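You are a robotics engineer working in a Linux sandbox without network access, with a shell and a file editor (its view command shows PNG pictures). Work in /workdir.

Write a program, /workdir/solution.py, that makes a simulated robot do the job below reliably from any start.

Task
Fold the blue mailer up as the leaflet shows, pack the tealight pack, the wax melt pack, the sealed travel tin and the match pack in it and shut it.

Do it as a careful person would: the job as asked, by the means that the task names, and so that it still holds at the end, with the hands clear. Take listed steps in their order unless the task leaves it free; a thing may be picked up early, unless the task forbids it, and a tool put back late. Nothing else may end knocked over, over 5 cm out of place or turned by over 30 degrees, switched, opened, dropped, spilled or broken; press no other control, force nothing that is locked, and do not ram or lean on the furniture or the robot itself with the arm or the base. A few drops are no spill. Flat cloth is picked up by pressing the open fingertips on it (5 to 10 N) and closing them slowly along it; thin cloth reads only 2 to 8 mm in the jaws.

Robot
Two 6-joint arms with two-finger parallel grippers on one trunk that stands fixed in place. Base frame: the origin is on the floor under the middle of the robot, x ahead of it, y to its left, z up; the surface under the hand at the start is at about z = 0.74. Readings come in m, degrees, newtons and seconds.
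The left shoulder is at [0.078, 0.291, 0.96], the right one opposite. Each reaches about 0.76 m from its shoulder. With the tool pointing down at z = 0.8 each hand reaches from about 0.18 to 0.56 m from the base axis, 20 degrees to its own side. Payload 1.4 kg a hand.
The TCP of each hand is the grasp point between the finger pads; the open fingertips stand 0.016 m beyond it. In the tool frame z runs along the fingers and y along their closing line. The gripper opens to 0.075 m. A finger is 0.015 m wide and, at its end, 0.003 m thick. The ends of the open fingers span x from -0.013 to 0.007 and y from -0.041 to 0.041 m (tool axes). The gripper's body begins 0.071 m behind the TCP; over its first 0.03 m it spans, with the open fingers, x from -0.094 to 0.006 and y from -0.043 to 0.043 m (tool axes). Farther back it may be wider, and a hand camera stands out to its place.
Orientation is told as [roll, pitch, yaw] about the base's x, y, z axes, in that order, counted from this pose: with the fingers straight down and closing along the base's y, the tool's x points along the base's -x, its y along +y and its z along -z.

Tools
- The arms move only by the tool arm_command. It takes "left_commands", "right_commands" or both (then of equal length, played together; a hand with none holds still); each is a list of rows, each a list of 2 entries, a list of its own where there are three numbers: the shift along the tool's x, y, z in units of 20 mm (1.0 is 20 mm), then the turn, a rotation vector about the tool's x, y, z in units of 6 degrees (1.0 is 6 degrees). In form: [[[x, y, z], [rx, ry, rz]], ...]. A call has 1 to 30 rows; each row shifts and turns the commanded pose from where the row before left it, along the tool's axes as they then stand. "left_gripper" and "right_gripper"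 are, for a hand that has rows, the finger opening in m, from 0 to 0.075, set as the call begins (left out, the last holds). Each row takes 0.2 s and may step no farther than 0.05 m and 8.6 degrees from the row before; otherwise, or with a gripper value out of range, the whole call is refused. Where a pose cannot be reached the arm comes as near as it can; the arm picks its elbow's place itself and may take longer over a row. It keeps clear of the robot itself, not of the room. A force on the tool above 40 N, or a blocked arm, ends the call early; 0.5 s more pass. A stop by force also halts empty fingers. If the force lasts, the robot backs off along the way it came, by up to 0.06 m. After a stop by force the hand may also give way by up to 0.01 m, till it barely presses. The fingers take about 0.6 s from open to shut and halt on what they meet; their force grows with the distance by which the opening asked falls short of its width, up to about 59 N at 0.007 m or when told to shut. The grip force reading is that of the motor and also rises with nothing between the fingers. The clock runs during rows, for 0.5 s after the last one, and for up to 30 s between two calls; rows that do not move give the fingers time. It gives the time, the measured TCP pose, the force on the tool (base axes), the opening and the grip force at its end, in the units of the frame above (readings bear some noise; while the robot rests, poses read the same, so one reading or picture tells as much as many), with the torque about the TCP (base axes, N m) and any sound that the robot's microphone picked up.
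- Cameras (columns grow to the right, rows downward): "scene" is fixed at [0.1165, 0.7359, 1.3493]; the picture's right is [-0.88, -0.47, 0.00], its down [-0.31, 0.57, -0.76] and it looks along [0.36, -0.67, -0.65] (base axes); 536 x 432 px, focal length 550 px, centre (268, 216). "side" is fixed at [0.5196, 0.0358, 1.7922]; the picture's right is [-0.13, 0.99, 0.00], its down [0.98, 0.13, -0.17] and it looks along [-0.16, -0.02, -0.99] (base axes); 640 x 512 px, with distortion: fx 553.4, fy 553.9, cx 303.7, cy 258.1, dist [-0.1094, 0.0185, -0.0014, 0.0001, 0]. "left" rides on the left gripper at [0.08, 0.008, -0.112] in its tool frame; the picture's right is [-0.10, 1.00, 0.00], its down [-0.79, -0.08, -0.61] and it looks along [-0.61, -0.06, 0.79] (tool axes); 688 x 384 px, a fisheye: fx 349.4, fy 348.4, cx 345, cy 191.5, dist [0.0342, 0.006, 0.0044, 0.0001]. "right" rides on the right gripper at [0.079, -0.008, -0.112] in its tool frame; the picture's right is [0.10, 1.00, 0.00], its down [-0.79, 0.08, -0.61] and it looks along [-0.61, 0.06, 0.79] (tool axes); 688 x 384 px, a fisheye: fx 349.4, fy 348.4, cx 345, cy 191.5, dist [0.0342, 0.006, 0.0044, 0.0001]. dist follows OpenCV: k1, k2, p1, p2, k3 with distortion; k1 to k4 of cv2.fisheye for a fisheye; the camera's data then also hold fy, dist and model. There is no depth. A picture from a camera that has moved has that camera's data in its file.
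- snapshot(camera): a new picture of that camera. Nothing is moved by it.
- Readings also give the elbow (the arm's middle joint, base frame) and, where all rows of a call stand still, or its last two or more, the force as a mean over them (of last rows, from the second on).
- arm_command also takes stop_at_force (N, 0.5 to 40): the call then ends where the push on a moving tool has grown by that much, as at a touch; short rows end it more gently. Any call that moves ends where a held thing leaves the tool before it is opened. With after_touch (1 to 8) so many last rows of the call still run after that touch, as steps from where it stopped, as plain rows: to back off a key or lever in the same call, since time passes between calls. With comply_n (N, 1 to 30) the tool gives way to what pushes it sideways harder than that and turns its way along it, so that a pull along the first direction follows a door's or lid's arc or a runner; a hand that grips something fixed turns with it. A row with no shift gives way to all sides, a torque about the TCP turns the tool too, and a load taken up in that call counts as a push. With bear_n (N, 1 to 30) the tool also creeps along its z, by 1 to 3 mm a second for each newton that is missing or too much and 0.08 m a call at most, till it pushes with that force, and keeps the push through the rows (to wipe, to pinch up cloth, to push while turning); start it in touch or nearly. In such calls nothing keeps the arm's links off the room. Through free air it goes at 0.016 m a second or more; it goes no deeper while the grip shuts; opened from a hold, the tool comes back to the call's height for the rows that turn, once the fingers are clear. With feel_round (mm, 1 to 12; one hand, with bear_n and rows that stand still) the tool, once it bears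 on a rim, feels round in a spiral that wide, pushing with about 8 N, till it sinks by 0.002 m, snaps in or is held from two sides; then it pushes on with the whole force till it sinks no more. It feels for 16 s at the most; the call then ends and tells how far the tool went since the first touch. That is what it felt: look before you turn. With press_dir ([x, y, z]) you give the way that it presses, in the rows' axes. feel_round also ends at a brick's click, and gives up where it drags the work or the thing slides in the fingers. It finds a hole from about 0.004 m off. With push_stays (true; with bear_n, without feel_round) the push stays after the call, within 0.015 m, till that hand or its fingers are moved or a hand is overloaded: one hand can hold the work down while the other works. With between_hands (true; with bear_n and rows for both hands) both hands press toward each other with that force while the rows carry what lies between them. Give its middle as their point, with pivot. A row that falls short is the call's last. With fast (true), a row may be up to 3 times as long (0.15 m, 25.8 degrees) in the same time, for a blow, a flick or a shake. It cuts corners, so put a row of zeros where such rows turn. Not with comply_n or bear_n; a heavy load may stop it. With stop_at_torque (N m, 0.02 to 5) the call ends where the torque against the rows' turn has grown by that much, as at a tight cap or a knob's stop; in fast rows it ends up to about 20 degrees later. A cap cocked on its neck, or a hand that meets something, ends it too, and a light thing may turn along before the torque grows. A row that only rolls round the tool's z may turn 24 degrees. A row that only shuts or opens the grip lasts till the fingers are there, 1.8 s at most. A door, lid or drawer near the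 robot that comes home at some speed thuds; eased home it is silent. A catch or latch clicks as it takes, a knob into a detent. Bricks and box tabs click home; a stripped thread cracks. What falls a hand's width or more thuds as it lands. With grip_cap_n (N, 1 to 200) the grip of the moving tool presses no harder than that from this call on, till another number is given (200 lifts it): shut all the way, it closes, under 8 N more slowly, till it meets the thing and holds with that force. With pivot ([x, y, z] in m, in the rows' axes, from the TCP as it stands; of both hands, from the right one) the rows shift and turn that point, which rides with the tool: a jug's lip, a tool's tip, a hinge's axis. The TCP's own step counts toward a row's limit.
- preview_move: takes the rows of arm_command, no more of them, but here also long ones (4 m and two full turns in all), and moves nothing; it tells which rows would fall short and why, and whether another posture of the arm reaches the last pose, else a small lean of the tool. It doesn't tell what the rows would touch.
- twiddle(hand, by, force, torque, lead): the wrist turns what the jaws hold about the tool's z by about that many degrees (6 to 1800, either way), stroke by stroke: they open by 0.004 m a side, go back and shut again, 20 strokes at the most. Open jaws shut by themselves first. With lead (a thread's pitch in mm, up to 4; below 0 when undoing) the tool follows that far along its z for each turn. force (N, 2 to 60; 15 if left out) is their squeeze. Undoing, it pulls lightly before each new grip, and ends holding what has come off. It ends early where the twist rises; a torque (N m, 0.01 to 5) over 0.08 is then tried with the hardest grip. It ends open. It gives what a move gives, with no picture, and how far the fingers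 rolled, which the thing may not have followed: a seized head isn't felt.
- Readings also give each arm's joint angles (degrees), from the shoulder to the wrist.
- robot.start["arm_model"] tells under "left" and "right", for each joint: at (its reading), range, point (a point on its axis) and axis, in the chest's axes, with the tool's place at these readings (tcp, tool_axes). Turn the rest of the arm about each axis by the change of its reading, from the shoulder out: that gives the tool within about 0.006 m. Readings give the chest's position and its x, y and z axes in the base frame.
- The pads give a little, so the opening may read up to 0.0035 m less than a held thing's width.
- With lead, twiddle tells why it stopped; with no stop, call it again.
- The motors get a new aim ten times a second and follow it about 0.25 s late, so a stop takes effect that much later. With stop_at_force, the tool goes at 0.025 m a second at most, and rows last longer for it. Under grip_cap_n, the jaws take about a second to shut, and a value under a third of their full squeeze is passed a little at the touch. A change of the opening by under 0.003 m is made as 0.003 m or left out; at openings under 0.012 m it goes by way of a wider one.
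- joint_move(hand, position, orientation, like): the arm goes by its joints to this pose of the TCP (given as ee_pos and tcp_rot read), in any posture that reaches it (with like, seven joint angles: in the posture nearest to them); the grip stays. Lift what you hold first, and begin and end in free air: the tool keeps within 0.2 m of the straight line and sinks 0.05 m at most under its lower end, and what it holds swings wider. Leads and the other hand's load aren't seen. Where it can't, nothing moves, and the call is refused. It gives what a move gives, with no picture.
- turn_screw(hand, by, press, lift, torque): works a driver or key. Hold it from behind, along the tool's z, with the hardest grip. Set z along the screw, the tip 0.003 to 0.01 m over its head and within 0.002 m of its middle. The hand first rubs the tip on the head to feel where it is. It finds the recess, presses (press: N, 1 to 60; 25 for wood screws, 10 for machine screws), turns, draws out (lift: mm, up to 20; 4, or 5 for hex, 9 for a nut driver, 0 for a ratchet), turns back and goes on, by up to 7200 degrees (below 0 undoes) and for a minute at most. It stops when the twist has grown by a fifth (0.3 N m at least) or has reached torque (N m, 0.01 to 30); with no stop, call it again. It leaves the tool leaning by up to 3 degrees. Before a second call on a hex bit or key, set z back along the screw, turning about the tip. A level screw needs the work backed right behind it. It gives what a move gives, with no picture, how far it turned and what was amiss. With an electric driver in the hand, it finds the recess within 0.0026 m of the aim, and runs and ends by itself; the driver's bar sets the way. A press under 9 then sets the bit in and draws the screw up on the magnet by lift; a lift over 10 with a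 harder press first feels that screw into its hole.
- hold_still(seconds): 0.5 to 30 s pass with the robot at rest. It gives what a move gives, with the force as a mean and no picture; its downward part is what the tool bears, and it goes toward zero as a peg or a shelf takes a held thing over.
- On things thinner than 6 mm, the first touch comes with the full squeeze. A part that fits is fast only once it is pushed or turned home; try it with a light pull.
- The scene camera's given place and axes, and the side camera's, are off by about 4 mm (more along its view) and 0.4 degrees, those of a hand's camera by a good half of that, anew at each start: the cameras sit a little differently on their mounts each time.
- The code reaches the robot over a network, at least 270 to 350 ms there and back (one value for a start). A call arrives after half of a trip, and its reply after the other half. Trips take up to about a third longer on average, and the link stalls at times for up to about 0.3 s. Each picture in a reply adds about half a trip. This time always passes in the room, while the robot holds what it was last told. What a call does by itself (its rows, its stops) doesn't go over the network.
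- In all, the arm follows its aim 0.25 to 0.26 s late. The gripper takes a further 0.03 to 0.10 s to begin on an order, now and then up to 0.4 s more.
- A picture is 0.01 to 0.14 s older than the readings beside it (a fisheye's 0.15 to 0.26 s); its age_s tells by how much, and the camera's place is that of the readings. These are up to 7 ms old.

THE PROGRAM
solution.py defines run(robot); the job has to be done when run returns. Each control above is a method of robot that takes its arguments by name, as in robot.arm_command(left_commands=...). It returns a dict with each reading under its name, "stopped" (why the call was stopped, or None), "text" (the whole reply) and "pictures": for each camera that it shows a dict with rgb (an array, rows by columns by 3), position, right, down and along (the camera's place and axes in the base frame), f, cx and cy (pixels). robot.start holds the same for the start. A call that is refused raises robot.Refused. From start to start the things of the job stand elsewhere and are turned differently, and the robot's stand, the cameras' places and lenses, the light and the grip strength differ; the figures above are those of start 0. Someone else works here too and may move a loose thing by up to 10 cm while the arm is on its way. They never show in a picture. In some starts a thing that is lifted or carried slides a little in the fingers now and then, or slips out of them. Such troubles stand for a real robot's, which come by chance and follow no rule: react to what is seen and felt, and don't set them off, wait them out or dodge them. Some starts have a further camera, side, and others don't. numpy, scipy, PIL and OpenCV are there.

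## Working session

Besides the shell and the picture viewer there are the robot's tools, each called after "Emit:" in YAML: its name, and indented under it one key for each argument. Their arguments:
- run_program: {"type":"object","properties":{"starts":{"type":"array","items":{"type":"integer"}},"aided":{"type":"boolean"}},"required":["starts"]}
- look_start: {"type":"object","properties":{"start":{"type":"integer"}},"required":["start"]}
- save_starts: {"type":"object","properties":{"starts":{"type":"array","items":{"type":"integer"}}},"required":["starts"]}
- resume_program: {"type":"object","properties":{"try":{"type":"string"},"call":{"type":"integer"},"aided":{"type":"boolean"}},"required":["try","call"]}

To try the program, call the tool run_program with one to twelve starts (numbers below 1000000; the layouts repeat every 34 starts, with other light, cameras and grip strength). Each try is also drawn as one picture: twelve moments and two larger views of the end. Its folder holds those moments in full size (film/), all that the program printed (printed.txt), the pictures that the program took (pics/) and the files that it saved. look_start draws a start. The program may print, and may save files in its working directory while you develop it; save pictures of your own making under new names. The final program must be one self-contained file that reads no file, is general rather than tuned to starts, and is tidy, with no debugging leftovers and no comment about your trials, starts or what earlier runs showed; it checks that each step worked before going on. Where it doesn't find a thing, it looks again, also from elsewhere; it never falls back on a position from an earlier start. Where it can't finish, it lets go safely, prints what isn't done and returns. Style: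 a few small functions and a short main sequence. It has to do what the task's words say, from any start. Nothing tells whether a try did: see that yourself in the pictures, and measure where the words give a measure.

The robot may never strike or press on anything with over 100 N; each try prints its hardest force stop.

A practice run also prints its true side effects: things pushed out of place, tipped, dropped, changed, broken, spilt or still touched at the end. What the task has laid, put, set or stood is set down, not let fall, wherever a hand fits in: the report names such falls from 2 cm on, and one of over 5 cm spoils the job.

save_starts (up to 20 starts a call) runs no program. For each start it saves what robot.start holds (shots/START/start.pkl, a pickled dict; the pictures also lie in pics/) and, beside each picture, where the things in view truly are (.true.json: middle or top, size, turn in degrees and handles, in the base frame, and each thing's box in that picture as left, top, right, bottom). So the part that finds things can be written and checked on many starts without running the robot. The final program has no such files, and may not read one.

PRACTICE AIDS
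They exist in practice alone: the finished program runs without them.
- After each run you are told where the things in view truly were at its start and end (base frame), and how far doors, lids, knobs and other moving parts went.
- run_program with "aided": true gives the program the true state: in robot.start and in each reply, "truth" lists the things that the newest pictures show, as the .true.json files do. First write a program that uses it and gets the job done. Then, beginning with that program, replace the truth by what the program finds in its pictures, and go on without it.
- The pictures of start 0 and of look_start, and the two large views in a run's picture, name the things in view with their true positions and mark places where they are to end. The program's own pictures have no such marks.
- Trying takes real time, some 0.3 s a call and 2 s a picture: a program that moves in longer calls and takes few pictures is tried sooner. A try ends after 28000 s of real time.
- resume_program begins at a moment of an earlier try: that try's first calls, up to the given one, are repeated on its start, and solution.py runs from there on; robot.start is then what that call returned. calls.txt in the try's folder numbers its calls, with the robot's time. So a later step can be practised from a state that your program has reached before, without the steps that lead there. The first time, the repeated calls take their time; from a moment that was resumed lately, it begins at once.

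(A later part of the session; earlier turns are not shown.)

```bash
cd /workdir; cat src/base.py src/rig.py
```

```text
import re

import numpy as np
import cv2
from scipy.optimize import least_squares
from scipy.spatial.transform import Rotation as Rot

DOWN = np.diag([-1.0, 1.0, -1.0])


def unit(v):
    v = np.asarray(v, float)
    return v / np.linalg.norm(v)


def turn(axis, degrees):
    return cv2.Rodrigues(unit(axis) * np.radians(degrees))[0]


def pose(p, R=np.eye(3)):
    T = np.eye(4)
    T[:3, :3], T[:3, 3] = R, p
    return T


def apply(T, P):
    return np.asarray(P, float) @ T[:3, :3].T + T[:3, 3]


def rpy(r, p, y):
    return Rot.from_euler('xyz', [r, p, y], degrees=True).as_matrix() @ DOWN


def rotvec(R):
    return Rot.from_matrix(R).as_rotvec()


def blend(A, B, s):
    w = rotvec(A[:3, :3].T @ B[:3, :3])
    return pose(A[:3, 3] + s * (B[:3, 3] - A[:3, 3]), A[:3, :3] @ Rot.from_rotvec(s * w).as_matrix())


def apart(A, B):
    return np.linalg.norm(A[:3, 3] - B[:3, 3]), np.degrees(np.linalg.norm(rotvec(A[:3, :3].T @ B[:3, :3])))


class Kin:
    def __init__(self, model, chest):
        use = [0, 1, 3, 4, 5, 6]
        self.at = np.radians(np.array(model['at'])[use])
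        self.lo, self.hi = np.radians(np.array(model['range'])[use]).T
        self.point = np.array(model['point'])[use] + chest
        self.axis = np.array([unit(a) for a in np.array(model['axis'])[use]])
        R = Rot.from_matrix(np.array(model['tool_axes']).T).as_matrix()
        self.tool = pose(np.array(model['tcp']) + chest, R)
        self.K = [np.cross(np.eye(3), a) for a in self.axis]

    def fk(self, q):
        R, t, pts, axes = np.eye(3), np.zeros(3), [], []
        for K, a, p, d in zip(self.K, self.axis, self.point, q - self.at):
            pts.append(R @ p + t)
            axes.append(R @ a)
            J = np.eye(3) + np.sin(d) * K + (1 - np.cos(d)) * K @ K
            t, R = t + R @ (p - J @ p), R @ J
        return pose(t, R) @ self.tool, np.array(pts), np.array(axes)

    def jac(self, q):
        T, pts, axes = self.fk(q)
        return T, np.vstack([np.cross(axes, T[:3, 3] - pts).T, axes.T])

    def ik(self, T, q=None):
        q = self.at.copy() if q is None else q.copy()
        for _ in range(60):
            F, J = self.jac(q)
            e = np.r_[T[:3, 3] - F[:3, 3], cv2.Rodrigues(T[:3, :3] @ F[:3, :3].T)[0].ravel()]
            if np.abs(e).max() < 2e-5:
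                return q, np.degrees(min((q - self.lo).min(), (self.hi - q).min()))
            d = J.T @ np.linalg.solve(J @ J.T + 1e-4 * np.eye(6), e)
            q = np.clip(q + d * min(1, 0.4 / np.abs(d).max()), self.lo - 0.7, self.hi + 0.7)
        return q, -99.0


def project(p, P):
    d = np.asarray(P, float) - np.asarray(p['position'])
    x, y, z = d @ np.asarray(p['right']), d @ np.asarray(p['down']), d @ np.asarray(p['along'])
    if p.get('model') == 'fisheye':
        r = np.hypot(x, y) + 1e-12
        t, k = np.arctan2(r, z), p['dist']
        t = t * (1 + k[0] * t ** 2 + k[1] * t ** 4 + k[2] * t ** 6 + k[3] * t ** 8)
        u, v = x / r * t, y / r * t
    else:
        u, v = x / z, y / z
        if 'dist' in p:
            k1, k2, p1, p2, k3 = p['dist']
            r2 = u * u + v * v
            g = 1 + k1 * r2 + k2 * r2 ** 2 + k3 * r2 ** 3
            u, v = u * g + 2 * p1 * u * v + p2 * (r2 + 2 * u * u), v * g + p1 * (r2 + 2 * v * v) + 2 * p2 * u * v
    return np.stack([p['cx'] + p['f'] * u, p['cy'] + p.get('fy', p['f']) * v], -1)
from see import *

SPRING = np.array([80, 80, 80, 10, 10, 10.0])
FLEX = np.array([0.31, 0.07, 0.03, 0.04, 0.1, 0.11])
APEX = np.array([[0.007, -0.0385, 0.0133], [0.007, 0.0385, 0.0133]])
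HULL = np.array([(x, y, z) for x in (-94, 7) for y in (-45, 45) for z in (-71, -100)] + [(x, y, z) for x in (70, 102) for y in (-20, 20) for z in (-105, -135)]) / 1000
FINGER = np.array([(x, y, z) for z, slant, thick in ((17, -7, 3), (-30, -52, 17), (-75, -94, 32)) for x in (slant, 8) for y in (-1, thick)])
NAME = {'L': 'left', 'R': 'right'}
FOLDS = list(PANELS)


class Failed(Exception):
    """A step has not worked."""


class Belief:
    """A Gaussian over the arms' and cameras' errors, the mailer's place and its fold angles."""
    ARM = [0.05] * 6 + [0.004] * 3 + [0.008] * 3
    CAMERA = [0.004, 0.004, 0.007] + [0.007] * 3
    PARTS = dict(place=[0.02, 0.02, 0.1], **{name: [0.05] for name in FOLDS},
                 left=ARM, right=ARM, scene=CAMERA, side=CAMERA, jitter=[0.0006] * 3 + [0.002] * 3)
    COARSE = np.array([0.005, 0.005, 0.04] + [3.5] * len(FOLDS) + [0.03] * 42)

    def __init__(self):
        ends = np.cumsum([len(v) for v in self.PARTS.values()])
        self.index = {k: np.arange(e - len(v), e) for (k, v), e in zip(self.PARTS.items(), ends)}
        self.x = np.zeros(ends[-1])
        self.cov = np.diag(np.concatenate(list(self.PARTS.values())) ** 2)

    def get(self, name, x=None):
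        return (self.x if x is None else x)[self.index[name]]

    def reset(self, name, value, spread):
        i = self.index[name]
        self.x[i], self.cov[i], self.cov[:, i] = value, 0, 0
        self.cov[i, i] = np.square(spread)

    def loosen(self, name, spread):
        i = self.index[name]
        self.cov[i, i] += np.square(spread)

    def place(self, x=None):
        return lying(self.get('place', x))

    def angles(self, x=None):
        return {name: float(self.get(name, x)[0]) for name in FOLDS}

    def frames(self, x=None):
        return frames_of(self.place(x), self.angles(x))

    def settle(self, views, free, spread):
        """A coarse fit, by silhouettes, of what is too uncertain for its edges to be found."""
        maps, steps = [card_map(view(self.x)) for _, view in views], np.eye(len(self.x))[free] * spread

        def score(z):
            x = self.x + z @ steps
            frames = self.frames(x)
            return sum(cover(view(x), shown, frames) for (_, view), shown in zip(views, maps)) / 40 - z @ z / 2
        z = np.zeros(len(free))
        for way in np.eye(len(free)):
            z = max((z + way * v for v in np.linspace(-3, 3, 13)), key=score)
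        return self.x + climb(score, z, np.full(len(free), 0.4), 2)[1] @ steps

    def update(self, views, reaches=(14, 8, 4, 2)):
        """Fits the belief to views: (camera, function from the state to the posed picture). Gives the count of matched edge points."""
        self.reset('jitter', 0, self.PARTS['jitter'])
        sigma = np.sqrt(np.diag(self.cov))
        parts = {camera for camera, _ in views} | {'jitter', 'place'} | {f for f in FOLDS if sigma[self.index[f]] > 0.1}
        active = np.sort(np.concatenate([self.index[k] for k in parts]))
        prior = np.linalg.inv(self.cov / np.outer(sigma, sigma))
        alone = sigma / np.sqrt(np.diag(prior))
        free = active[alone[active] > self.COARSE[active]]
        x = self.settle(views, free, alone) if len(free) else self.x.copy()
        for reach in reaches:
            frames = self.frames(x)
            found = [(view, find_edges(view(x), frames, reach)) for _, view in views]
            found = [(view, e) for view, e in found if e]
            if not found:
                return 0

            def misfit(x):
                frames = self.frames(x)
                return np.concatenate([edge_misfit(view(x), frames, e) for view, e in found])
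            r0, x0 = misfit(x), x.copy()
            J = np.zeros((len(r0), len(x)))
            for i in active:
                J[:, i] = (misfit(x + np.eye(len(x))[i] * sigma[i] * 0.01) - r0) * 100
            for scale in np.geomspace(reach / 2, max(0.5, reach / 8), 8):
                r = r0 + J @ ((x - x0) / sigma)
                w = 0.25 / (1 + (r / scale) ** 2) ** 2 / max(1, scale) ** 2
                H = J.T @ (J * w[:, None]) + prior
                x = x - sigma * np.linalg.solve(H, J.T @ (w * r) + prior @ ((x - self.x) / sigma))
        self.x, self.cov = x, np.linalg.inv(H) * np.outer(sigma, sigma)
        return int((abs(misfit(x)) < 1.2).sum())

    def agreement(self, views):
        """The share of the mailer's silhouette that shows blue, less the share that shows the table."""
        pics, frames = [view(self.x) for _, view in views], self.frames()
        maps = [card_map(pic) for pic in pics]
        return sum(cover(p, m, frames) for p, m in zip(pics, maps)) / (sum(cover(p, abs(m), frames) for p, m in zip(pics, maps)) + 1)


class Hand:
    """One arm: turns true poses and forces into commands, and readings into true poses and forces."""

    def __init__(self, rig, side):
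        start = rig.robot.start
        self.rig, self.name = rig, NAME[side]
        self.kin = Kin(start['arm_model'][self.name], np.array(start['chest position']))
        self.cmd = self.read()
        self.mount = np.linalg.inv(self.cmd) @ camera_pose(start['pictures'][self.name])
        self.shift = np.zeros(3)

    def reading(self, key):
        return self.rig.last[self.name + '_' + key]

    def opening(self):
        return self.reading('grip_width') * 1000

    def read(self):
        return pose(self.reading('ee_pos'), rpy(*self.reading('tcp_rot')))

    def solve(self, T):
        q, room = self.kin.ik(T, np.radians(self.reading('joint angles'))[[0, 1, 3, 4, 5, 6]])
        if room < -20 and apart(self.kin.fk(q)[0], T)[0] > 0.004:
            raise Failed('the %s hand cannot reach that far' % self.name)
        return q

    def reaches(self, T):
        """Whether the arm can stand at T, with some room to its joints' ends and to the robot's body."""
        hull = apply(T, HULL)
        return ((hull[:, 0] > 0.175) | (hull[:, 2] > 0.888)).all() and self.kin.ik(T)[1] > 8

    def bent(self, read):
        q = self.solve(read)
        return q + FLEX * (q - self.solve(self.cmd))

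    def corrected(self, q, x=None):
        e = self.rig.belief.get(self.name, x)
        T = self.kin.fk(q + e[:6])[0]
        return pose(T[:3, 3] + e[6:9], cv2.Rodrigues(e[9:])[0] @ T[:3, :3])

    def true(self):
        return self.corrected(self.bent(self.read()))

    def command(self, T, *loads):
        """The command under which the tool stands at T while it exerts the loads: force, point, force, point ..."""
        e = self.rig.belief.get(self.name)
        q = self.solve(pose(T[:3, 3] - e[6:9], cv2.Rodrigues(-e[9:])[0] @ T[:3, :3]))
        wrench = sum((np.r_[force, np.cross(point - T[:3, 3], force)] for force, point in zip(loads[::2], loads[1::2])), np.zeros(6))
        sprung = self.kin.jac(q)[1].T @ wrench / SPRING
        sprung /= max(1, np.degrees(abs(sprung).max()) / 13)
        return self.kin.fk(q - e[:6] + (1 + FLEX) * sprung)[0]

    def push(self):
        """The force that the fingertips exert, from how far the joints are sprung."""
        q = self.solve(self.read())
        T, J = self.kin.jac(q)
        A = J[:3].T + np.cross(J[3:].T, T[:3, :3] @ [0, 0, 0.015])
        return np.linalg.lstsq(A / SPRING[:, None], self.solve(self.cmd) - q, rcond=None)[0]

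    def view(self, pic):
        q = self.bent(camera_pose(pic) @ np.linalg.inv(self.mount))
        belief, mount = self.rig.belief, pose(-self.shift) @ self.mount
        pic = dict(pic, fingers=[project(posed(pic, mount), (FINGER + (0, self.opening() / 2, 0)) * (1, s, 1) / 1000) for s in (-1, 1)])
        return lambda x: posed(pic, self.corrected(q, x) @ twist(belief.get('jitter', x)) @ mount)

    def tip_shift(self, pic):
        """Where the open fingertips stand in the hand camera's picture, as a shift of the tool."""
        pic = posed(pic, self.mount)
        tips = [find_tip(pic, uv) for uv in project(pic, APEX)]
        if any(t is None for t in tips):
            return None
        fit = least_squares(lambda m: (project(pic, APEX + m / 1000) - tips).ravel(), np.zeros(3))
        return fit.x / 1000 if abs(fit.fun).max() < 1.5 else None


class Rig:
    """Both arms and the cameras."""

    def __init__(self, robot):
        self.robot, self.last, self.belief, self.clicks = robot, robot.start, Belief(), 0
        self.hands = {side: Hand(self, side) for side in 'LR'}
        self.fixed = [camera for camera in ('scene', 'side') if camera in robot.start['pictures']]

    def play(self, ways, grip, options):
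        """One call along commanded poses. If card or an item slips from the jaws, it goes on from there."""
        call = dict(options)
        for side, way in ways.items():
            steps = [np.linalg.inv(A) @ B for A, B in zip([self.hands[side].cmd] + way, way)]
            call[NAME[side] + '_commands'] = [[(D[:3, 3] / 0.02).tolist(), (np.degrees(rotvec(D[:3, :3])) / 6).tolist()] for D in steps]
            if side in grip:
                call[NAME[side] + '_gripper'] = float(np.clip(grip[side] / 1000, 0, 0.075))
        self.last = self.robot.arm_command(**call)
        stopped = self.last['stopped']
        self.clicks += sum(line.count('click') for line in self.last['text'].split('\n') if line.startswith('heard'))
        for side, way in ways.items():
            self.hands[side].cmd = self.hands[side].read() if stopped else way[-1]
        if stopped and 'left the tool' in stopped:
            row = int(re.search(r'\d+', stopped).group())
            self.send({side: way[row - 1:] for side, way in ways.items()}, grip=grip)
        elif stopped or 'out of reach' in self.last['text']:
            raise Failed(stopped or 'a hand could not get to its place')

    def send(self, paths, step=0.02, deg=6.0, grip=None, wait=0, **options):
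        """Plays the commanded poses of both hands together, in rows of at most step and deg; grip is in mm."""
        grip = grip or {}
        paths = {h: [self.hands[h].cmd] + paths.get(h, []) for h in {*paths, *grip}}
        n = max(2, *map(len, paths.values()))
        paths = {h: p + p[-1:] * (n - len(p)) for h, p in paths.items()}
        ways = {h: [] for h in paths}
        for i in range(1, n):
            gaps = [apart(p[i - 1], p[i]) for p in paths.values()]
            k = max(1, *(int(np.ceil(max(d / step, a / deg) - 1e-6)) for d, a in gaps))
            for h, p in paths.items():
                ways[h] += [blend(p[i - 1], p[i], (j + 1) / k) for j in range(k)]
        ways = {h: w + w[-1:] * wait for h, w in ways.items()}
        for first in range(0, max(map(len, ways.values())), 30):
            self.play({h: way[first:first + 30] for h, way in ways.items()}, grip, options)

    def move(self, **options):
        """Moves the hands (L=, R=) through true poses; a tuple adds the force to push with there."""
        paths = {h: options.pop(h) for h in 'LR' if h in options}
        paths = {h: p if isinstance(p, list) else [p] for h, p in paths.items()}
        self.send({h: [self.hands[h].command(*(a if isinstance(a, tuple) else (a,))) for a in p] for h, p in paths.items()}, **options)

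    def pause(self, seconds):
        self.last = self.robot.hold_still(seconds=seconds)

    def jump(self, side, T):
        """Goes to T by the joints, which also puts an end to any doubt about the commanded pose."""
        hand = self.hands[side]
        angles = Rot.from_matrix(T[:3, :3] @ DOWN).as_euler('xyz', degrees=True)
        self.last = self.robot.joint_move(hand=hand.name, position=T[:3, 3].tolist(), orientation=angles.tolist())
        hand.cmd = hand.read() if self.last['stopped'] else T

    def view(self, camera):
        pic = self.robot.snapshot(camera=camera)['pictures'][camera]
        for hand in self.hands.values():
            if hand.name == camera:
                return camera, hand.view(pic)
        return camera, lambda x: posed(pic, camera_pose(pic) @ twist(self.belief.get(camera, x)))
```

```bash
cd /workdir; cat src/fold.py
```

```text
from rig import *

X, Y, Z = np.eye(3)
SIGN = {'L': -1, 'R': 1}
OTHER = {'L': 'R', 'R': 'L'}
PARK = {'L': pose([0.28, 0.33, 0.93], DOWN), 'R': pose([0.28, -0.33, 0.93], DOWN)}
TIP = np.array([0.001, 0.0, 0.0153])
TRAVEL = dict(step=0.035, deg=8)
HAND_BOXES = np.array([((-28, -45, -4), (8, 45, 17)), ((-50, -53, -28), (8, 53, -4)), ((-72, -60, -50), (8, 60, -28)),
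                       ((-94, -66, -200), (8, 66, -50)), ((0, -20, -138), (102, 20, -105))]) / 1000


def aim(spin=0, out=0, back=0):
    """A hand's axes in the mailer's frame: fingers down and closing along x, camera in front;
    then spun about z, and its body leant toward +y (back) and +x (out)."""
    return turn(Y, out) @ turn(X, -back) @ turn(Z, spin) @ np.array([[0, -1, 0], [-1, 0, 0], [0, 0, -1.0]])


def raised(T, mm):
    return pose(mm / 1000 * Z) @ T


class Arc:
    """The way of a fingertip that rides at a point of a panel while a crease turns."""

    def __init__(self, job, crease, point, axes, panel=None, pad=0, **bent):
        self.job, self.crease, self.point, self.axes, self.pad = job, crease, point, axes, pad
        self.panel, self.bent = panel or crease, bent

    def at(self, angle):
        return self.job.on_panel(self.panel, self.point, **self.bent, **{self.crease: angle})

    def spoke(self, angle):
        return (self.at(angle) - self.at(angle + 180)) / 2

    def spot(self, angle, across=0.0, along=0.0, shift=(0, 0, 0)):
        force = across * unit(self.spoke(angle + 90)) - along * unit(self.spoke(angle))
        axes = self.axes(angle) if callable(self.axes) else self.axes
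        return self.job.spot(self.at(angle) + shift, axes, self.pad, force)

    def felt(self, near):
        """The angle at which the fingertip stands, and how hard it turns the panel."""
        tip, force = self.job.feel(self.job.worker, self.pad)
        d = tip - self.at(near) + self.spoke(near)
        angle = near + np.degrees(np.arctan2(d @ self.spoke(near + 90), d @ self.spoke(near)))
        return angle, force @ unit(self.spoke(angle + 90))


class Job:
    """Two-handed work in the mailer's frame (mm), which may be mirrored in x."""

    def __init__(self, rig):
        self.rig, self.belief, self.holding, self.braced = rig, rig.belief, None, False
        self.items, self.room, self.latched, self.packed = {}, None, set(), set()
        self.sides('R')

    def sides(self, worker, mirror=None):
        self.worker, self.helper, self.mirror = worker, OTHER[worker], mirror or SIGN[worker]

    def frame(self):
        return self.belief.place() @ np.diag([self.mirror, 1, 1, 1])

    def name(self, panel):
        """The panel's full name; of a pair, the one on the +x side."""
        return panel if panel in PANELS else panel + 'LR'[self.mirror > 0]

    def angle(self, panel):
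        return self.belief.angles()[self.name(panel)]

    def expect(self, spread=3.0, **angles):
        for panel, angle in angles.items():
            self.belief.reset(self.name(panel), angle, spread)

    def doubt(self, spread, *panels):
        for panel in panels:
            self.belief.loosen(self.name(panel), spread)

    def on_panel(self, panel, point, **bent):
        angles = {**self.belief.angles(), **{self.name(k): v for k, v in bent.items()}}
        flip = np.array([self.mirror, 1, 1])
        return flip * apply(panel_pose(self.name(panel), angles), flip * point / 1000) * 1000

    def tip(self, pad):
        """A point of the fingertips in the tool's frame: pad is its offset along the closing line, or (toward the camera, that)."""
        x, y = pad if isinstance(pad, tuple) else (0, pad)
        return TIP + np.array([x, self.mirror * y, 0]) / 1000

    def spot(self, point, axes, pad=0, force=(0, 0, 0)):
        """Pose, force and contact point of a hand whose fingertip is at point."""
        M = self.frame()
        P, R = apply(M, np.divide(point, 1000)), M[:3, :3] @ axes @ np.diag([1, self.mirror, 1])
        return pose(P - R @ self.tip(pad), R), M[:3, :3] @ force, P

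    def feel(self, side, pad=0):
        """A fingertip's place and push."""
        hand, back = self.rig.hands[side], np.linalg.inv(self.frame())
        return apply(back @ hand.true(), self.tip(pad)) * 1000, back[:3, :3] @ hand.push()

    def lag(self, spot):
        """How far the working hand has stayed from a spot."""
        return apart(self.rig.hands[self.worker].true(), spot[0])[0] * 1000

    def help(self, spots, grip=None, **options):
        self.rig.move(**{self.helper: spots}, grip=None if grip is None else {self.helper: grip}, **options)

    def work(self, spots, grip=None, **options):
        """Moves the working hand, while a holding hand takes up its push."""
        paths = {self.worker: spots}
        if self.holding:
            T, press, P = self.holding
            if self.braced:
                paths[self.helper] = [(T, press, P, -force, point) for _, force, point in spots]
            else:
                extra = [0.5 * F * (1, 1, 0) + max(0, np.linalg.norm([*F[:2], max(F[2], 0)]) + 0.6 * min(F[2], 0)) * Z for _, F, _ in spots]
                paths[self.helper] = [(T, press - more, P) for more in extra]
        self.rig.move(**paths, grip=None if grip is None else {self.worker: grip}, **options)

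    def hover(self, point, axes, grip):
        """Brings the helping hand to a point by the mailer, and follows if a look shows that to have moved."""
        for _ in range(3):
            goal = self.spot(point, axes)
            self.help([goal], grip=grip, **TRAVEL)
            self.look(0.006)
            if apart(goal[0], self.spot(point, axes)[0])[0] < 0.018:
                return

    def hold(self, point, axes, press=7, above=70):
        """Pins the mailer to the table with the helping hand's closed fingertips."""
        p = np.array([*point, 4.0])
        self.hover(p + above * Z, axes, 0)
        self.holding = self.spot(p, axes, force=-press * Z)
        self.help([self.spot(p + 10 * Z, axes), self.spot(p, axes), self.holding], step=0.012)

    def pinch(self, point, axes, above=60):
        """Takes the upright front wall from above with the helping hand."""
        self.hover(np.add(point, above * Z), axes, 40)
        self.holding = self.spot(point, axes)
        self.help([self.holding], step=0.015)
        self.help([self.holding], grip=0, wait=3)
        self.expect(front=90)

    def bear(self, press):
        """Presses the pinched mailer down."""
        T, _, P = self.holding
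        self.holding = T, -press * Z, P
        self.help([T, self.holding], step=0.012)

    def heel(self, degrees):
        """Lifts the pinched mailer's +x side, about the far end of its other side flap."""
        M, foot, R = self.frame(), -0.2 * X, turn(Y, -degrees)
        self.help([self.holding[0], M @ pose(foot - R @ foot, R) @ np.linalg.inv(M) @ self.holding[0]], step=0.012)

    def let_go(self, above=70, grip=None):
        T, self.holding, self.braced = self.holding[0], None, False
        if grip:
            self.help([T], step=0.012)
            self.help([T], grip=grip, wait=2)
        self.help([T, raised(T, above)], step=0.015)

    def sweep(self, arc, start, end, across, along=0.0, stride=20):
        """Turns a panel along an arc, pushing as hard as it proves to need."""
        aimed = reached = start
        for _ in range(int((end - start) / stride) + 14):
            goal = min(end, aimed + stride, reached + stride + 5)
            self.work([arc.spot(a, across, along) for a in np.linspace(aimed, goal, 2 + int(abs(goal - aimed) / 15))[1:]], step=0.008)
            aimed = goal
            reached, felt = arc.felt(aimed)
            across = min(26, max(felt, across + 0.2 * np.radians(aimed - reached) * np.linalg.norm(arc.spoke(aimed))))
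            self.expect(**{arc.crease: reached})
            if aimed == end and reached > end - 1.5:
                break
        if reached < end - 12:
            raise Failed('the %s does not fold' % arc.crease)

    def look(self, moved=0.003, cameras=('left', 'right', 'scene')):
        """Corrects the belief by pictures, and seeks farther if the mailer is not where it was thought to be."""
        views = [self.rig.view(camera) for camera in cameras]
        for hand in NAME.values():
            self.belief.loosen(hand, [0] * 6 + [0.001] * 3 + [0.003] * 3)
        belief, fits = self.belief, []
        before = belief.x, belief.cov
        for spread in (moved, 0.035, 0.015):
            belief.x, belief.cov = before[0].copy(), before[1].copy()
            if len(fits) == 2:
                place = find_mailer([view(belief.x) for _, view in views], belief.angles())
                belief.reset('place', belief.get('place') if place is None else place, 0.001)
            belief.loosen('place', (spread, spread, min(8 * spread, 0.2)))
            matched = belief.update(views)
            fits.append((belief.agreement(views) - 0.03 * len(fits), belief.x, belief.cov))
            if not moved or (matched > 60 and fits[-1][0] > 0.88):
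                break
        agreement, belief.x, belief.cov = max(fits, key=lambda fit: fit[0])
        if agreement < 0.7:
            raise Failed('the mailer does not look as it should')
        return views

    def clearances(self, poses):
        """How far an open hand keeps from the standing parts of the mailer, at each of the poses."""
        rim = carried(self.belief.frames()[RIM_PANEL], RIM_POINT)
        points = np.vstack([rim, (rim + [rim[RIM_PANEL == k].mean(0) for k in RIM_PANEL]) / 2])
        points = points[points[:, 2] > TABLE + 0.015]
        local = np.array([apply(np.linalg.inv(T), points) for T in poses])[:, :, None]
        return np.linalg.norm(local - np.clip(local, HAND_BOXES[:, 0], HAND_BOXES[:, 1]), axis=3).min((1, 2), initial=1.0)

    def way_round(self, side, T):
        """A hand's way to T through free air, which swings out to its own side or goes over the top where the mailer stands in between."""
        def wide(A):
            return pose(-SIGN[side] * max(0, 0.28 + SIGN[side] * A[1, 3]) * Y) @ A

        def high(A):
            return pose(max(0, 1.02 - A[2, 3]) * Z) @ A

        def cost(way):
            poses = [blend(A, B, s) for A, B in zip([start] + way, way) for s in np.linspace(0, 1, 2 + int(apart(A, B)[0] / 0.015))]
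            return np.sum(np.maximum(0, 0.04 - self.clearances(poses)) ** 2) + 2e-4 * len(way)
        start = self.rig.hands[side].true()
        ways = [[T], [wide(start), T], [wide(T), T], [wide(start), wide(T), T]]
        if self.rig.hands[side].reaches(high(start)) and self.rig.hands[side].reaches(high(T)):
            ways.append([high(start), high(T), T])
        return min(ways, key=cost)

    def fly(self, goals, grip=None):
        self.rig.move(**{side: self.way_round(side, T) for side, T in goals.items()}, grip=None if grip is None else dict.fromkeys(goals, grip), **TRAVEL)

    def park(self, sides='LR'):
        self.fly({side: PARK[side] for side in sides})

    def withdraw(self):
        """Lets go of everything, draws both hands back along their fingers and parks them."""
        self.holding, self.braced = None, False
        busy = [side for side in (self.worker, self.helper) if apart(self.rig.hands[side].read(), PARK[side])[0] > 0.06]
        for side in busy:
            hand = self.rig.hands[side]
            T = hand.read()
            back = T @ pose(-0.07 * Z)
            for path, grip in (([T], hand.opening()), ([T], hand.opening() + 18), ([back, raised(back, 60)], None)):
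                try:
                    self.rig.send({side: path}, grip=grip and {side: grip}, step=0.012, wait=2, grip_cap_n=200)
                except Failed:
                    pass
        for side in (self.worker, self.helper):
            try:
                self.park(side)
            except Failed:
                pass
            self.rig.jump(side, PARK[side])
```

```bash
cd /workdir; cat src/items.py src/pack.py src/lid.py src/main.py
```

```text
from fold import *

SIDE = {'tealight pack': 'L', 'wax melt pack': 'L', TIN: 'R', 'match pack': 'R'}
LOOKOUTS = (0.29, 0.28, 2), (0.45, 0.27, -5), (0.33, 0.42, 4), (0.26, 0.16, 14), (0.5, 0.4, -14), (0.42, 0.1, -10)
SOFT_GRIP = 12


def note_items(job, views, names, limit=0.04):
    """Notes where those of the items lie that show clearly. Gives their names."""
    pics, seen = [view(job.belief.x) for _, view in views], []
    for name in names:
        fits = [fit for pic in pics for fit in find_item(pic, name, job.items.get(name))]
        if fits and min(fit[0] for fit in fits) < limit:
            job.items[name] = min(fits, key=lambda fit: fit[0])[1]
            seen.append(name)
    return seen


def seek_items(job, names):
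    """Looks for the items from one lookout after another."""
    missing = list(names)
    for x, y, pitch in LOOKOUTS:
        if not missing:
            return
        sides = sorted({SIDE[name] for name in missing})
        goals = {s: pose([x, -SIGN[s] * y, 0.93], turn(Y, pitch) @ DOWN) for s in sides}
        if job.clearances(goals.values()).min() < 0.025:
            continue
        job.fly(goals, 75)
        for side in sides:
            seen = note_items(job, [job.rig.view(NAME[side])], [name for name in missing if SIDE[name] == side])
            missing = [name for name in missing if name not in seen]
    seen = missing and note_items(job, [job.rig.view(camera) for camera in (*job.rig.fixed, 'left', 'right')], missing, 0.07)
    if len(seen) < len(missing):
        raise Failed('the %s is nowhere to be seen' % next(name for name in missing if name not in seen))


def grasp_of(job, name, place, upright=False, margin=0.005):
    """The plainest pose, with the width between the jaws, in which a hand can close round an item; or None."""
    side, (length, width, _) = SIDE[name], ITEMS[name]
    skews = (0, 30, -30, 60, -60, 90) if name == TIN else (0,) if upright else (0, 15, -15, 28, -28) + (90, 75, 105) * (length < 60)
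    leans = [(0, 0)] if upright else [(a, b) for a in (0, -12, 12, -24, 24, -36, -45) for b in (0, -9, 9)]
    options = [(skew, *lean) for skew in skews for lean in leans]
    options.sort(key=lambda o: abs(o[1]) + 3 * abs(o[2]) + (name != TIN) * 1.5 * min(abs(o[0]), 10 + abs(o[0] - 90)))
    for skew, lean, tilt in options:
        spin = (SIGN[side] * np.degrees(place[2] * (name != TIN)) + 30 * (name == TIN) + skew + 60) % 180 - 60
        R = turn(Z, SIGN[side] * spin) @ turn(Y, lean) @ turn(X, tilt) @ DOWN
        T = pose(np.array([*place[:2], TABLE + 0.011 + 0.0004 * abs(tilt)]) - 0.008 * R[:, 2], R)
        way = T, T @ pose(-0.07 * Z)
        if job.room.admits(T) and all(map(job.rig.hands[side].reaches, way)) and job.clearances(way).min() > margin:
            return T, length if skew > 60 else width / np.cos(np.radians(skew * (name != TIN)))


def come_over(job, name, upright):
    """Brings a hand over an item till its camera shows it lying under the jaws. Gives the grasp."""
    side = SIDE[name]
    for _ in range(6):
        before = job.items[name]
        grasp = grasp_of(job, name, before, upright)
        if grasp is None:
            return None
        job.fly({side: grasp[0] @ pose(-0.07 * Z)}, 75)
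        if not note_items(job, [job.rig.view(NAME[side])], [name], 0.05):
            seek_items(job, [name])
        elif np.linalg.norm(job.items[name][:2] - before[:2]) < 0.02:
            return grasp_of(job, name, job.items[name], upright)
    raise Failed('the %s does not come into view under the hand' % name)


def pick(job, name, upright=False):
    """Takes an item with a light grip. Gives its pose in the hand, or None if there is no way to grasp it."""
    side = SIDE[name]
    for _ in range(4):
        grasp = come_over(job, name, upright)
        if grasp is None:
            return None
        T, width = grasp
        job.rig.move(**{side: [T @ pose(-0.03 * Z), T]}, grip={side: min(75, width + 26)}, step=0.015, wait=1)
        if apart(job.rig.hands[side].true(), T)[0] < 0.012:
            job.rig.move(**{side: T}, grip={side: 0}, grip_cap_n=SOFT_GRIP, wait=7)
            held = np.linalg.inv(job.rig.hands[side].true()) @ lying(job.items[name])
            held[1, 3] = -0.0105 * held[1, 2]
            if holds(job, name):
                return held
            job.rig.move(**{side: T}, grip={side: 75}, grip_cap_n=200, wait=2)
        job.rig.move(**{side: T @ pose(-0.07 * Z)})
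    raise Failed('the %s does not come into the jaws' % name)


def holds(job, name):
    return ITEMS[name][1] - 6 < job.rig.hands[SIDE[name]].opening() < 62


def set_down(job, name, T):
    """Lowers the held item till it stands. Tells whether it has got down as far as T."""
    job.rig.move(**{SIDE[name]: [raised(T, 8), (T, -2.5 * Z, T[:3, 3])]}, step=0.008, wait=1)
    return job.rig.hands[SIDE[name]].true()[2, 3] - T[2, 3] < 0.01


def ease_grip(job, name, T):
    side = SIDE[name]
    job.rig.move(**{side: T}, grip={side: min(75, max(job.rig.hands[side].opening(), ITEMS[name][1] - 2) + 9)}, grip_cap_n=200, wait=3)


def footprint(name, place):
    return apply(lying(place), item_points(name))[::2, :2]


def gap(points, others):
    return np.linalg.norm(points[:, None] - others[None], axis=2).min()


def free_spots(job, name, busy):
    """Places for an item, clear of the busy points and of the other items, the handiest first."""
    room, side = job.room, -SIGN[SIDE[name]]
    edge = room.left if side > 0 else room.right
    others = np.vstack([footprint(other, place) for other, place in job.items.items() if other != name])
    spots = [np.array([x, edge - side * inward, yaw]) for x in np.arange(max(0.27, room.near + 0.045), 0.6, 0.02)
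             for inward in np.arange(0, 0.16, 0.02) for yaw in (0, 0.5, -0.5, 1.0, -1.0, 1.57)]
    for spot in sorted(spots, key=lambda p: np.hypot(p[0] - 0.43, p[1] - side * 0.33) + 0.02 * abs(p[2])):
        outline = footprint(name, spot)
        if gap(outline, others) > 0.035 and not in_the_way(outline, busy) and grasp_of(job, name, spot, True, 0.03):
            yield spot


def in_the_way(outline, busy):
    return (np.linalg.norm(outline[:, None] - busy[None, :, :2], axis=2) < busy[:, 2]).any()


def put_aside(job, name, busy):
    """Moves an item to a free spot on its side of the table."""
    side, hand = SIDE[name], job.rig.hands[SIDE[name]]
    held = None if next(free_spots(job, name, busy), None) is None else pick(job, name)
    if held is None:
        return
    start = goal = hand.true()
    for _ in range(3):
        job.rig.move(**{side: raised(goal, 40)})
        goals = (lying(spot + [0, 0, half]) @ np.linalg.inv(held) for spot in free_spots(job, name, busy) for half in (0, np.pi))
        goal = next((T for T in goals if -60 < spin_of(side, T) < 120 and hand.reaches(T) and hand.reaches(raised(T, 40))), start)
        job.fly({side: raised(goal, 40)})
        if not holds(job, name) or set_down(job, name, goal):
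            break
        busy = np.vstack([busy, (*goal[:2, 3], 0.05)])
    if holds(job, name):
        job.items[name] = place_of(goal @ held)
        ease_grip(job, name, goal)
    job.rig.move(**{side: goal @ pose(-0.07 * Z)}, grip_cap_n=200)
    job.rig.send({}, grip={side: 75}, wait=2)
    if name not in note_items(job, [job.rig.view(NAME[side])], [other for other in ITEMS if SIDE[other] == side and other not in job.packed], 0.04):
        seek_items(job, [name])


def spin_of(side, T):
    """How far a hand's camera is turned from the robot toward that hand's own side."""
    return SIGN[side] * np.degrees(np.arctan2(-T[0, 1], T[1, 1]))


def place_of(T):
    return np.array([T[0, 3], T[1, 3], np.arctan2(T[1, 0], T[0, 0])])


def clear_table(job, busy):
    """Puts aside the items that lie in the way; busy holds discs (x, y, radius)."""
    for _ in range(3):
        for name in sorted(ITEMS, key=lambda name: -abs(job.items[name][1])):
            if in_the_way(footprint(name, job.items[name]), busy):
                put_aside(job, name, busy)
                job.park(SIDE[name])
from sides import *

BERTHS = {'tealight pack': (31, 30, -15), 'wax melt pack': (33, -19, 4), TIN: (44, 26, -15), 'match pack': (42, -23, 4)}


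def in_mailer(job, name):
    """Whether the hand's camera shows the item's colour on the mailer's floor."""
    pic = job.rig.view(NAME[SIDE[name]])[1](job.belief.x)
    floor = np.array([(x, y, 15) for x in range(-76, 77, 4) for y in range(-52, 57, 4)]) / 1000
    return sample(item_mask(pic['rgb'], name), project(pic, apply(job.belief.place(), floor))[None]).sum() > 20


def gate(job, height):
    return job.spot((175, -35, height), aim(90, 0, -8))


def lower_into_mailer(job, name):
    """Lowers the held item near the middle, then takes it to its berth with the hand leant away from the wall."""
    x, y, lean = BERTHS[name]
    for _ in range(3):
        job.work([job.spot((x - 14, y * 0.4, 85), aim(90, 0, -8))])
        job.look(0.006, (NAME[job.worker], 'scene'))
        job.work([job.spot((x - 14, y * 0.4, 34), aim(90, 0, min(lean, 0)))], step=0.012)
        if job.feel(job.worker)[0][2] < 46:
            floor = 6 + ITEMS[name][1] / 2 * np.sin(np.radians(abs(lean)))
            job.work([job.spot((x, y, floor + 22), aim(90, 0, lean))], step=0.008)
            berth = job.spot((x, y, floor), aim(90, 0, lean))[0]
            set_down(job, name, berth)
            ease_grip(job, name, berth)
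            job.work([job.spot((x, y * 0.7, 45), aim(90, 0, lean)), job.spot((x, y * 0.4, 85), aim(90, 0, -8))], step=0.012)
            return
        x -= 8
    raise Failed('the %s catches on a wall' % name)


def pack_item(job, name):
    if pick(job, name, upright=True) is None:
        put_aside(job, name, work_space(job))
        return False
    job.work([raised(job.rig.hands[job.worker].true(), 40)])
    job.fly({job.worker: gate(job, 45)[0]})
    job.work([gate(job, 85)])
    if holds(job, name):
        lower_into_mailer(job, name)
    job.rig.send({}, grip={job.worker: 75}, wait=2, grip_cap_n=200)
    done = in_mailer(job, name)
    job.work([gate(job, 85)], **TRAVEL)
    if not done:
        seek_items(job, [name])
    return done


def pack_items(job):
    face_robot(job)
    for name in ITEMS:
        job.sides(SIDE[name])
        for _ in range(4):
            if name not in job.packed:
                job.park(job.helper)
                if pack_item(job, name):
                    job.packed.add(name)
                    job.items[name] = job.belief.get('place')
        if name not in job.packed:
            raise Failed('the %s does not get into the mailer' % name)
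    job.park()
    job.look(0.008)
from pack import *

SIDE_ON = 70


def clamp_lid(job):
    """The helping hand takes the lid and its flat wing from the side."""
    axes = aim(-90, -SIDE_ON, 0)
    job.help([job.spot(job.on_panel('lid', (-67, 150, 1)) - 85 * axes[:, 2], axes)], grip=50, **TRAVEL)
    job.look(0.008)
    job.help([job.spot(job.on_panel('lid', (-67, 150, 1)), axes)])
    job.expect(lid=0)
    job.holding, job.braced = job.spot(job.on_panel('lid', (-67, 150, 1)), axes), True
    job.help([job.holding], grip=0, wait=3)
    job.bear(7)


def swing(job, arc, force, end, stride=20):
    """Sweeps a flap of the lid round with the front finger."""
    job.work([arc.spot(-38, shift=(60, -10, 5))], grip=62, **TRAVEL)
    job.look()
    job.work([arc.spot(-38), arc.spot(-20)])
    job.sweep(arc, -15, end, force, stride=stride)


def release(job, arc, start, rest):
    job.work([arc.spot(start)], grip=62, wait=1)
    job.work([arc.spot(a) for a in np.linspace(start, rest - 12, 4)[1:]] + [arc.spot(rest - 12, shift=-70 * arc.axes[:, 2])], step=0.015)
    job.expect(10, **{arc.crease: rest})
    job.look()


def fold_tuck(job):
    arc = Arc(job, 'tuck', (35, 270, -1), aim(90, 58, 0), pad=(6, 31))
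    swing(job, arc, 5, 110, 15)
    release(job, arc, 100, 62)


def fold_wing(job):
    """Sweeps a wing round and squeezes it onto the lid."""
    arc = Arc(job, 'wing', (118, 164, -2), aim(90, SIDE_ON, 0), pad=31)
    swing(job, arc, 3.5, 130)
    job.work([job.spot(arc.at(132) * (1, 0, 1) + (0, 57, 0), arc.axes)], grip=0, wait=3)
    release(job, arc, 135, 90)


def take_tuck(job):
    """The working hand takes the tuck flap, and the hand that held the lid becomes the worker."""
    clamp, job.holding = job.holding and job.holding[0], None
    job.sides(job.helper)
    axes = turn(X, job.angle('tuck')) @ aim(-90, -40, 0)
    point = job.on_panel('tuck', (15, 250, 1))
    job.help([job.spot(point - 70 * axes[:, 2] - side * X, axes) for side in (100, 0)], grip=36, **TRAVEL)
    job.help([job.spot(point, axes)], step=0.015)
    job.help([job.spot(point, axes)], grip=0, wait=3)
    if clamp is not None:
        job.work([clamp], grip=62, wait=2)
        job.work([clamp @ pose(-0.085 * Z)])
    job.holding = job.spot(point, axes)
    job.bear(7)


def let_tuck_go(job):
    T, job.holding, job.braced = job.holding[0], None, False
    job.help([T], step=0.012)
    job.help([T], grip=36, wait=2)
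    job.help([T @ pose(-0.07 * Z), job.spot((-200, -40, 170), aim(-60, -30, 0))], deg=8)


def fold_flaps(job):
    """Folds the tuck flap and one wing while the other, flat wing is held; then that wing, while the tuck flap is held."""
    face_robot(job)
    job.sides('R')
    if job.angle('tuck') < 45 or job.angle('wing') < 80:
        clamp_lid(job)
        if job.angle('tuck') < 45:
            fold_tuck(job)
        fold_wing(job)
    take_tuck(job)
    fold_wing(job)
    let_tuck_go(job)
    if job.angle('tuck') < 40 or min(job.belief.angles()['wing' + side] for side in 'LR') < 80:
        raise Failed('a flap of the lid does not stay folded')


def steady(job):
    """Lays the helping hand's closed fingers across a side wall's ridge, and presses the mailer down by it. Gives their way off."""
    point, axes = np.array([-80, -51, 60.0]), aim(0, -SIDE_ON, 0)
    job.doubt(6, 'lid', 'tuck')
    job.hover(point + (-45, 0, 30), axes, 0)
    job.holding = job.spot(point, axes, force=-7 * Z)
    job.help([job.spot(point + (-8, 0, 10), axes), job.holding], step=0.012)
    job.look(0.002)
    return [job.spot(point + way, axes) for way in ((0, 0, 3), (-25, 0, 8), (-90, 0, 30))]


def open_lid(job):
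    """Swings a lid that hangs half shut right back, with the open jaws astride its tuck flap."""
    lid, aside = job.angle('lid'), (70, -15, 20)
    arc = Arc(job, 'lid', (56, 264, 1), lambda a: turn(Z, -20) @ turn(X, 0.8 * a - 16) @ aim(0, 64, 0), 'tuck')
    job.work([arc.spot(lid, shift=aside)], grip=34, **TRAVEL)
    job.work([arc.spot(a) for a in np.linspace(lid, -35, 7)], step=0.012, wait=8)
    job.work([arc.spot(-15), arc.spot(0), arc.spot(0, shift=aside)])
    job.expect(15, lid=5)
    job.doubt(8, 'tuck')
    job.look(0.002)


def wedge(job, lid, tuck, opening, back=0, down=0, above=0):
    """Open jaws astride the crease between the lid and its tuck flap."""
    front = job.on_panel('tuck', (0, 268, -1), lid=lid, tuck=tuck)
    return job.spot(front + above * Z, turn(X, max(0, lid + tuck / 2 - 90)) @ aim(90, 35, 0), (4, opening / 2), (0, back, -down))


def bring_lid_down(job):
    """Folds the tuck flap under between the open jaws, and leads it in behind the front wall."""
    job.work([job.spot((190, -20, 190), aim(90, 40, 0))], grip=45, **TRAVEL)
    way_off = steady(job)
    if job.angle('lid') > 20:
        open_lid(job)
    lid, tuck = job.angle('lid'), job.angle('tuck')
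    job.work([job.spot((150, 30, 235), aim(90, 45, 0)), wedge(job, lid, tuck, 45, above=28)], grip=45, **TRAVEL)
    job.work([wedge(job, lid, tuck, 45, above=10), wedge(job, lid, tuck, 45, 0, 1), wedge(job, max(lid + 5, 3), 85, 45, 0, 4),
              wedge(job, max(lid + 8, 15), 108, 45, 1.5, 5)], step=0.008)
    job.work([wedge(job, 30, 110, 45, 1, 5)], step=0.006)
    job.work([wedge(job, 34, 116, 40, 1, 5), wedge(job, 42, 117, 40, 0, 4)], grip=40, step=0.004)
    job.holding = None
    job.help(way_off, step=0.015)
    for lid in (56, 64, 72):
        job.work([wedge(job, lid, 117, 40, 0, 3)], step=0.006)


def press_lid(job):
    """Presses the lid home with one finger. Tells whether it went all the way down."""
    def top(lid, down=0, above=0):
        return job.spot(job.on_panel('lid', (0, 195, -1), lid=lid) + above * Z, aim(90, 35, 0), (4, -32), -down * Z)
    job.work([top(72, 3)], grip=64, step=0.008)
    if job.lag(top(72)) > 22:
        job.work([top(50), top(50, 0, 70)], step=0.008)
        return False
    job.work([top(80, 3), top(90, 4), top(90, 12)], step=0.008, wait=10)
    height = job.feel(job.worker, (4, -32))[0][2]
    job.work([top(90), top(80), top(60), top(60, 0, 80)], step=0.008)
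    return height < 68


def shut_lid(job):
    job.sides('L')
    if job.angle('lid') < 72:
        bring_lid_down(job)
    else:
        job.fly({job.worker: job.spot((0, -45, 150), aim(90, 35, 0))[0]}, 64)
    down = press_lid(job)
    job.expect(25, lid=70)
    job.expect(15, tuck=80, wingL=90, wingR=90)
    job.park()
    job.look(0.015, ('left', 'right', *job.rig.fixed))
    if not down or job.angle('lid') < 84:
        raise Failed('the lid does not stay shut')
from lid import *

STEPS = survey, lay_out, raise_back, raise_front, fold_ears, fold_sides, pack_items, fold_flaps, shut_lid


def regain(job, before):
    """After a mishap: finds the mailer anew, with the folds in doubt that were being worked on."""
    job.expect(0.05, base=0)
    for name, angle in list(job.belief.angles().items())[1:]:
        job.belief.loosen(name, 25 if abs(angle - before[name]) > 4 and name[-1] not in job.latched else 3)
    job.doubt(0 if job.latched else 6, 'back', 'lid')
    job.look(0.015, ('left', 'right', *job.rig.fixed))


def attempt(job, step, tries=4):
    """Does a step, and begins it anew where it has failed."""
    before = job.belief.angles()
    for k in range(tries):
        try:
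            if k and job.room:
                regain(job, before)
            return step(job)
        except (Failed, job.rig.robot.Refused):
            job.withdraw()
            if k == tries - 1:
                raise


def run(robot):
    job = Job(Rig(robot))
    for k, step in enumerate(STEPS):
        try:
            attempt(job, step)
        except (Failed, robot.Refused) as why:
            print('Stopped: %s. Not done: %s.' % (why, ', '.join(s.__name__.replace('_', ' ') for s in STEPS[k:])))
            return
```

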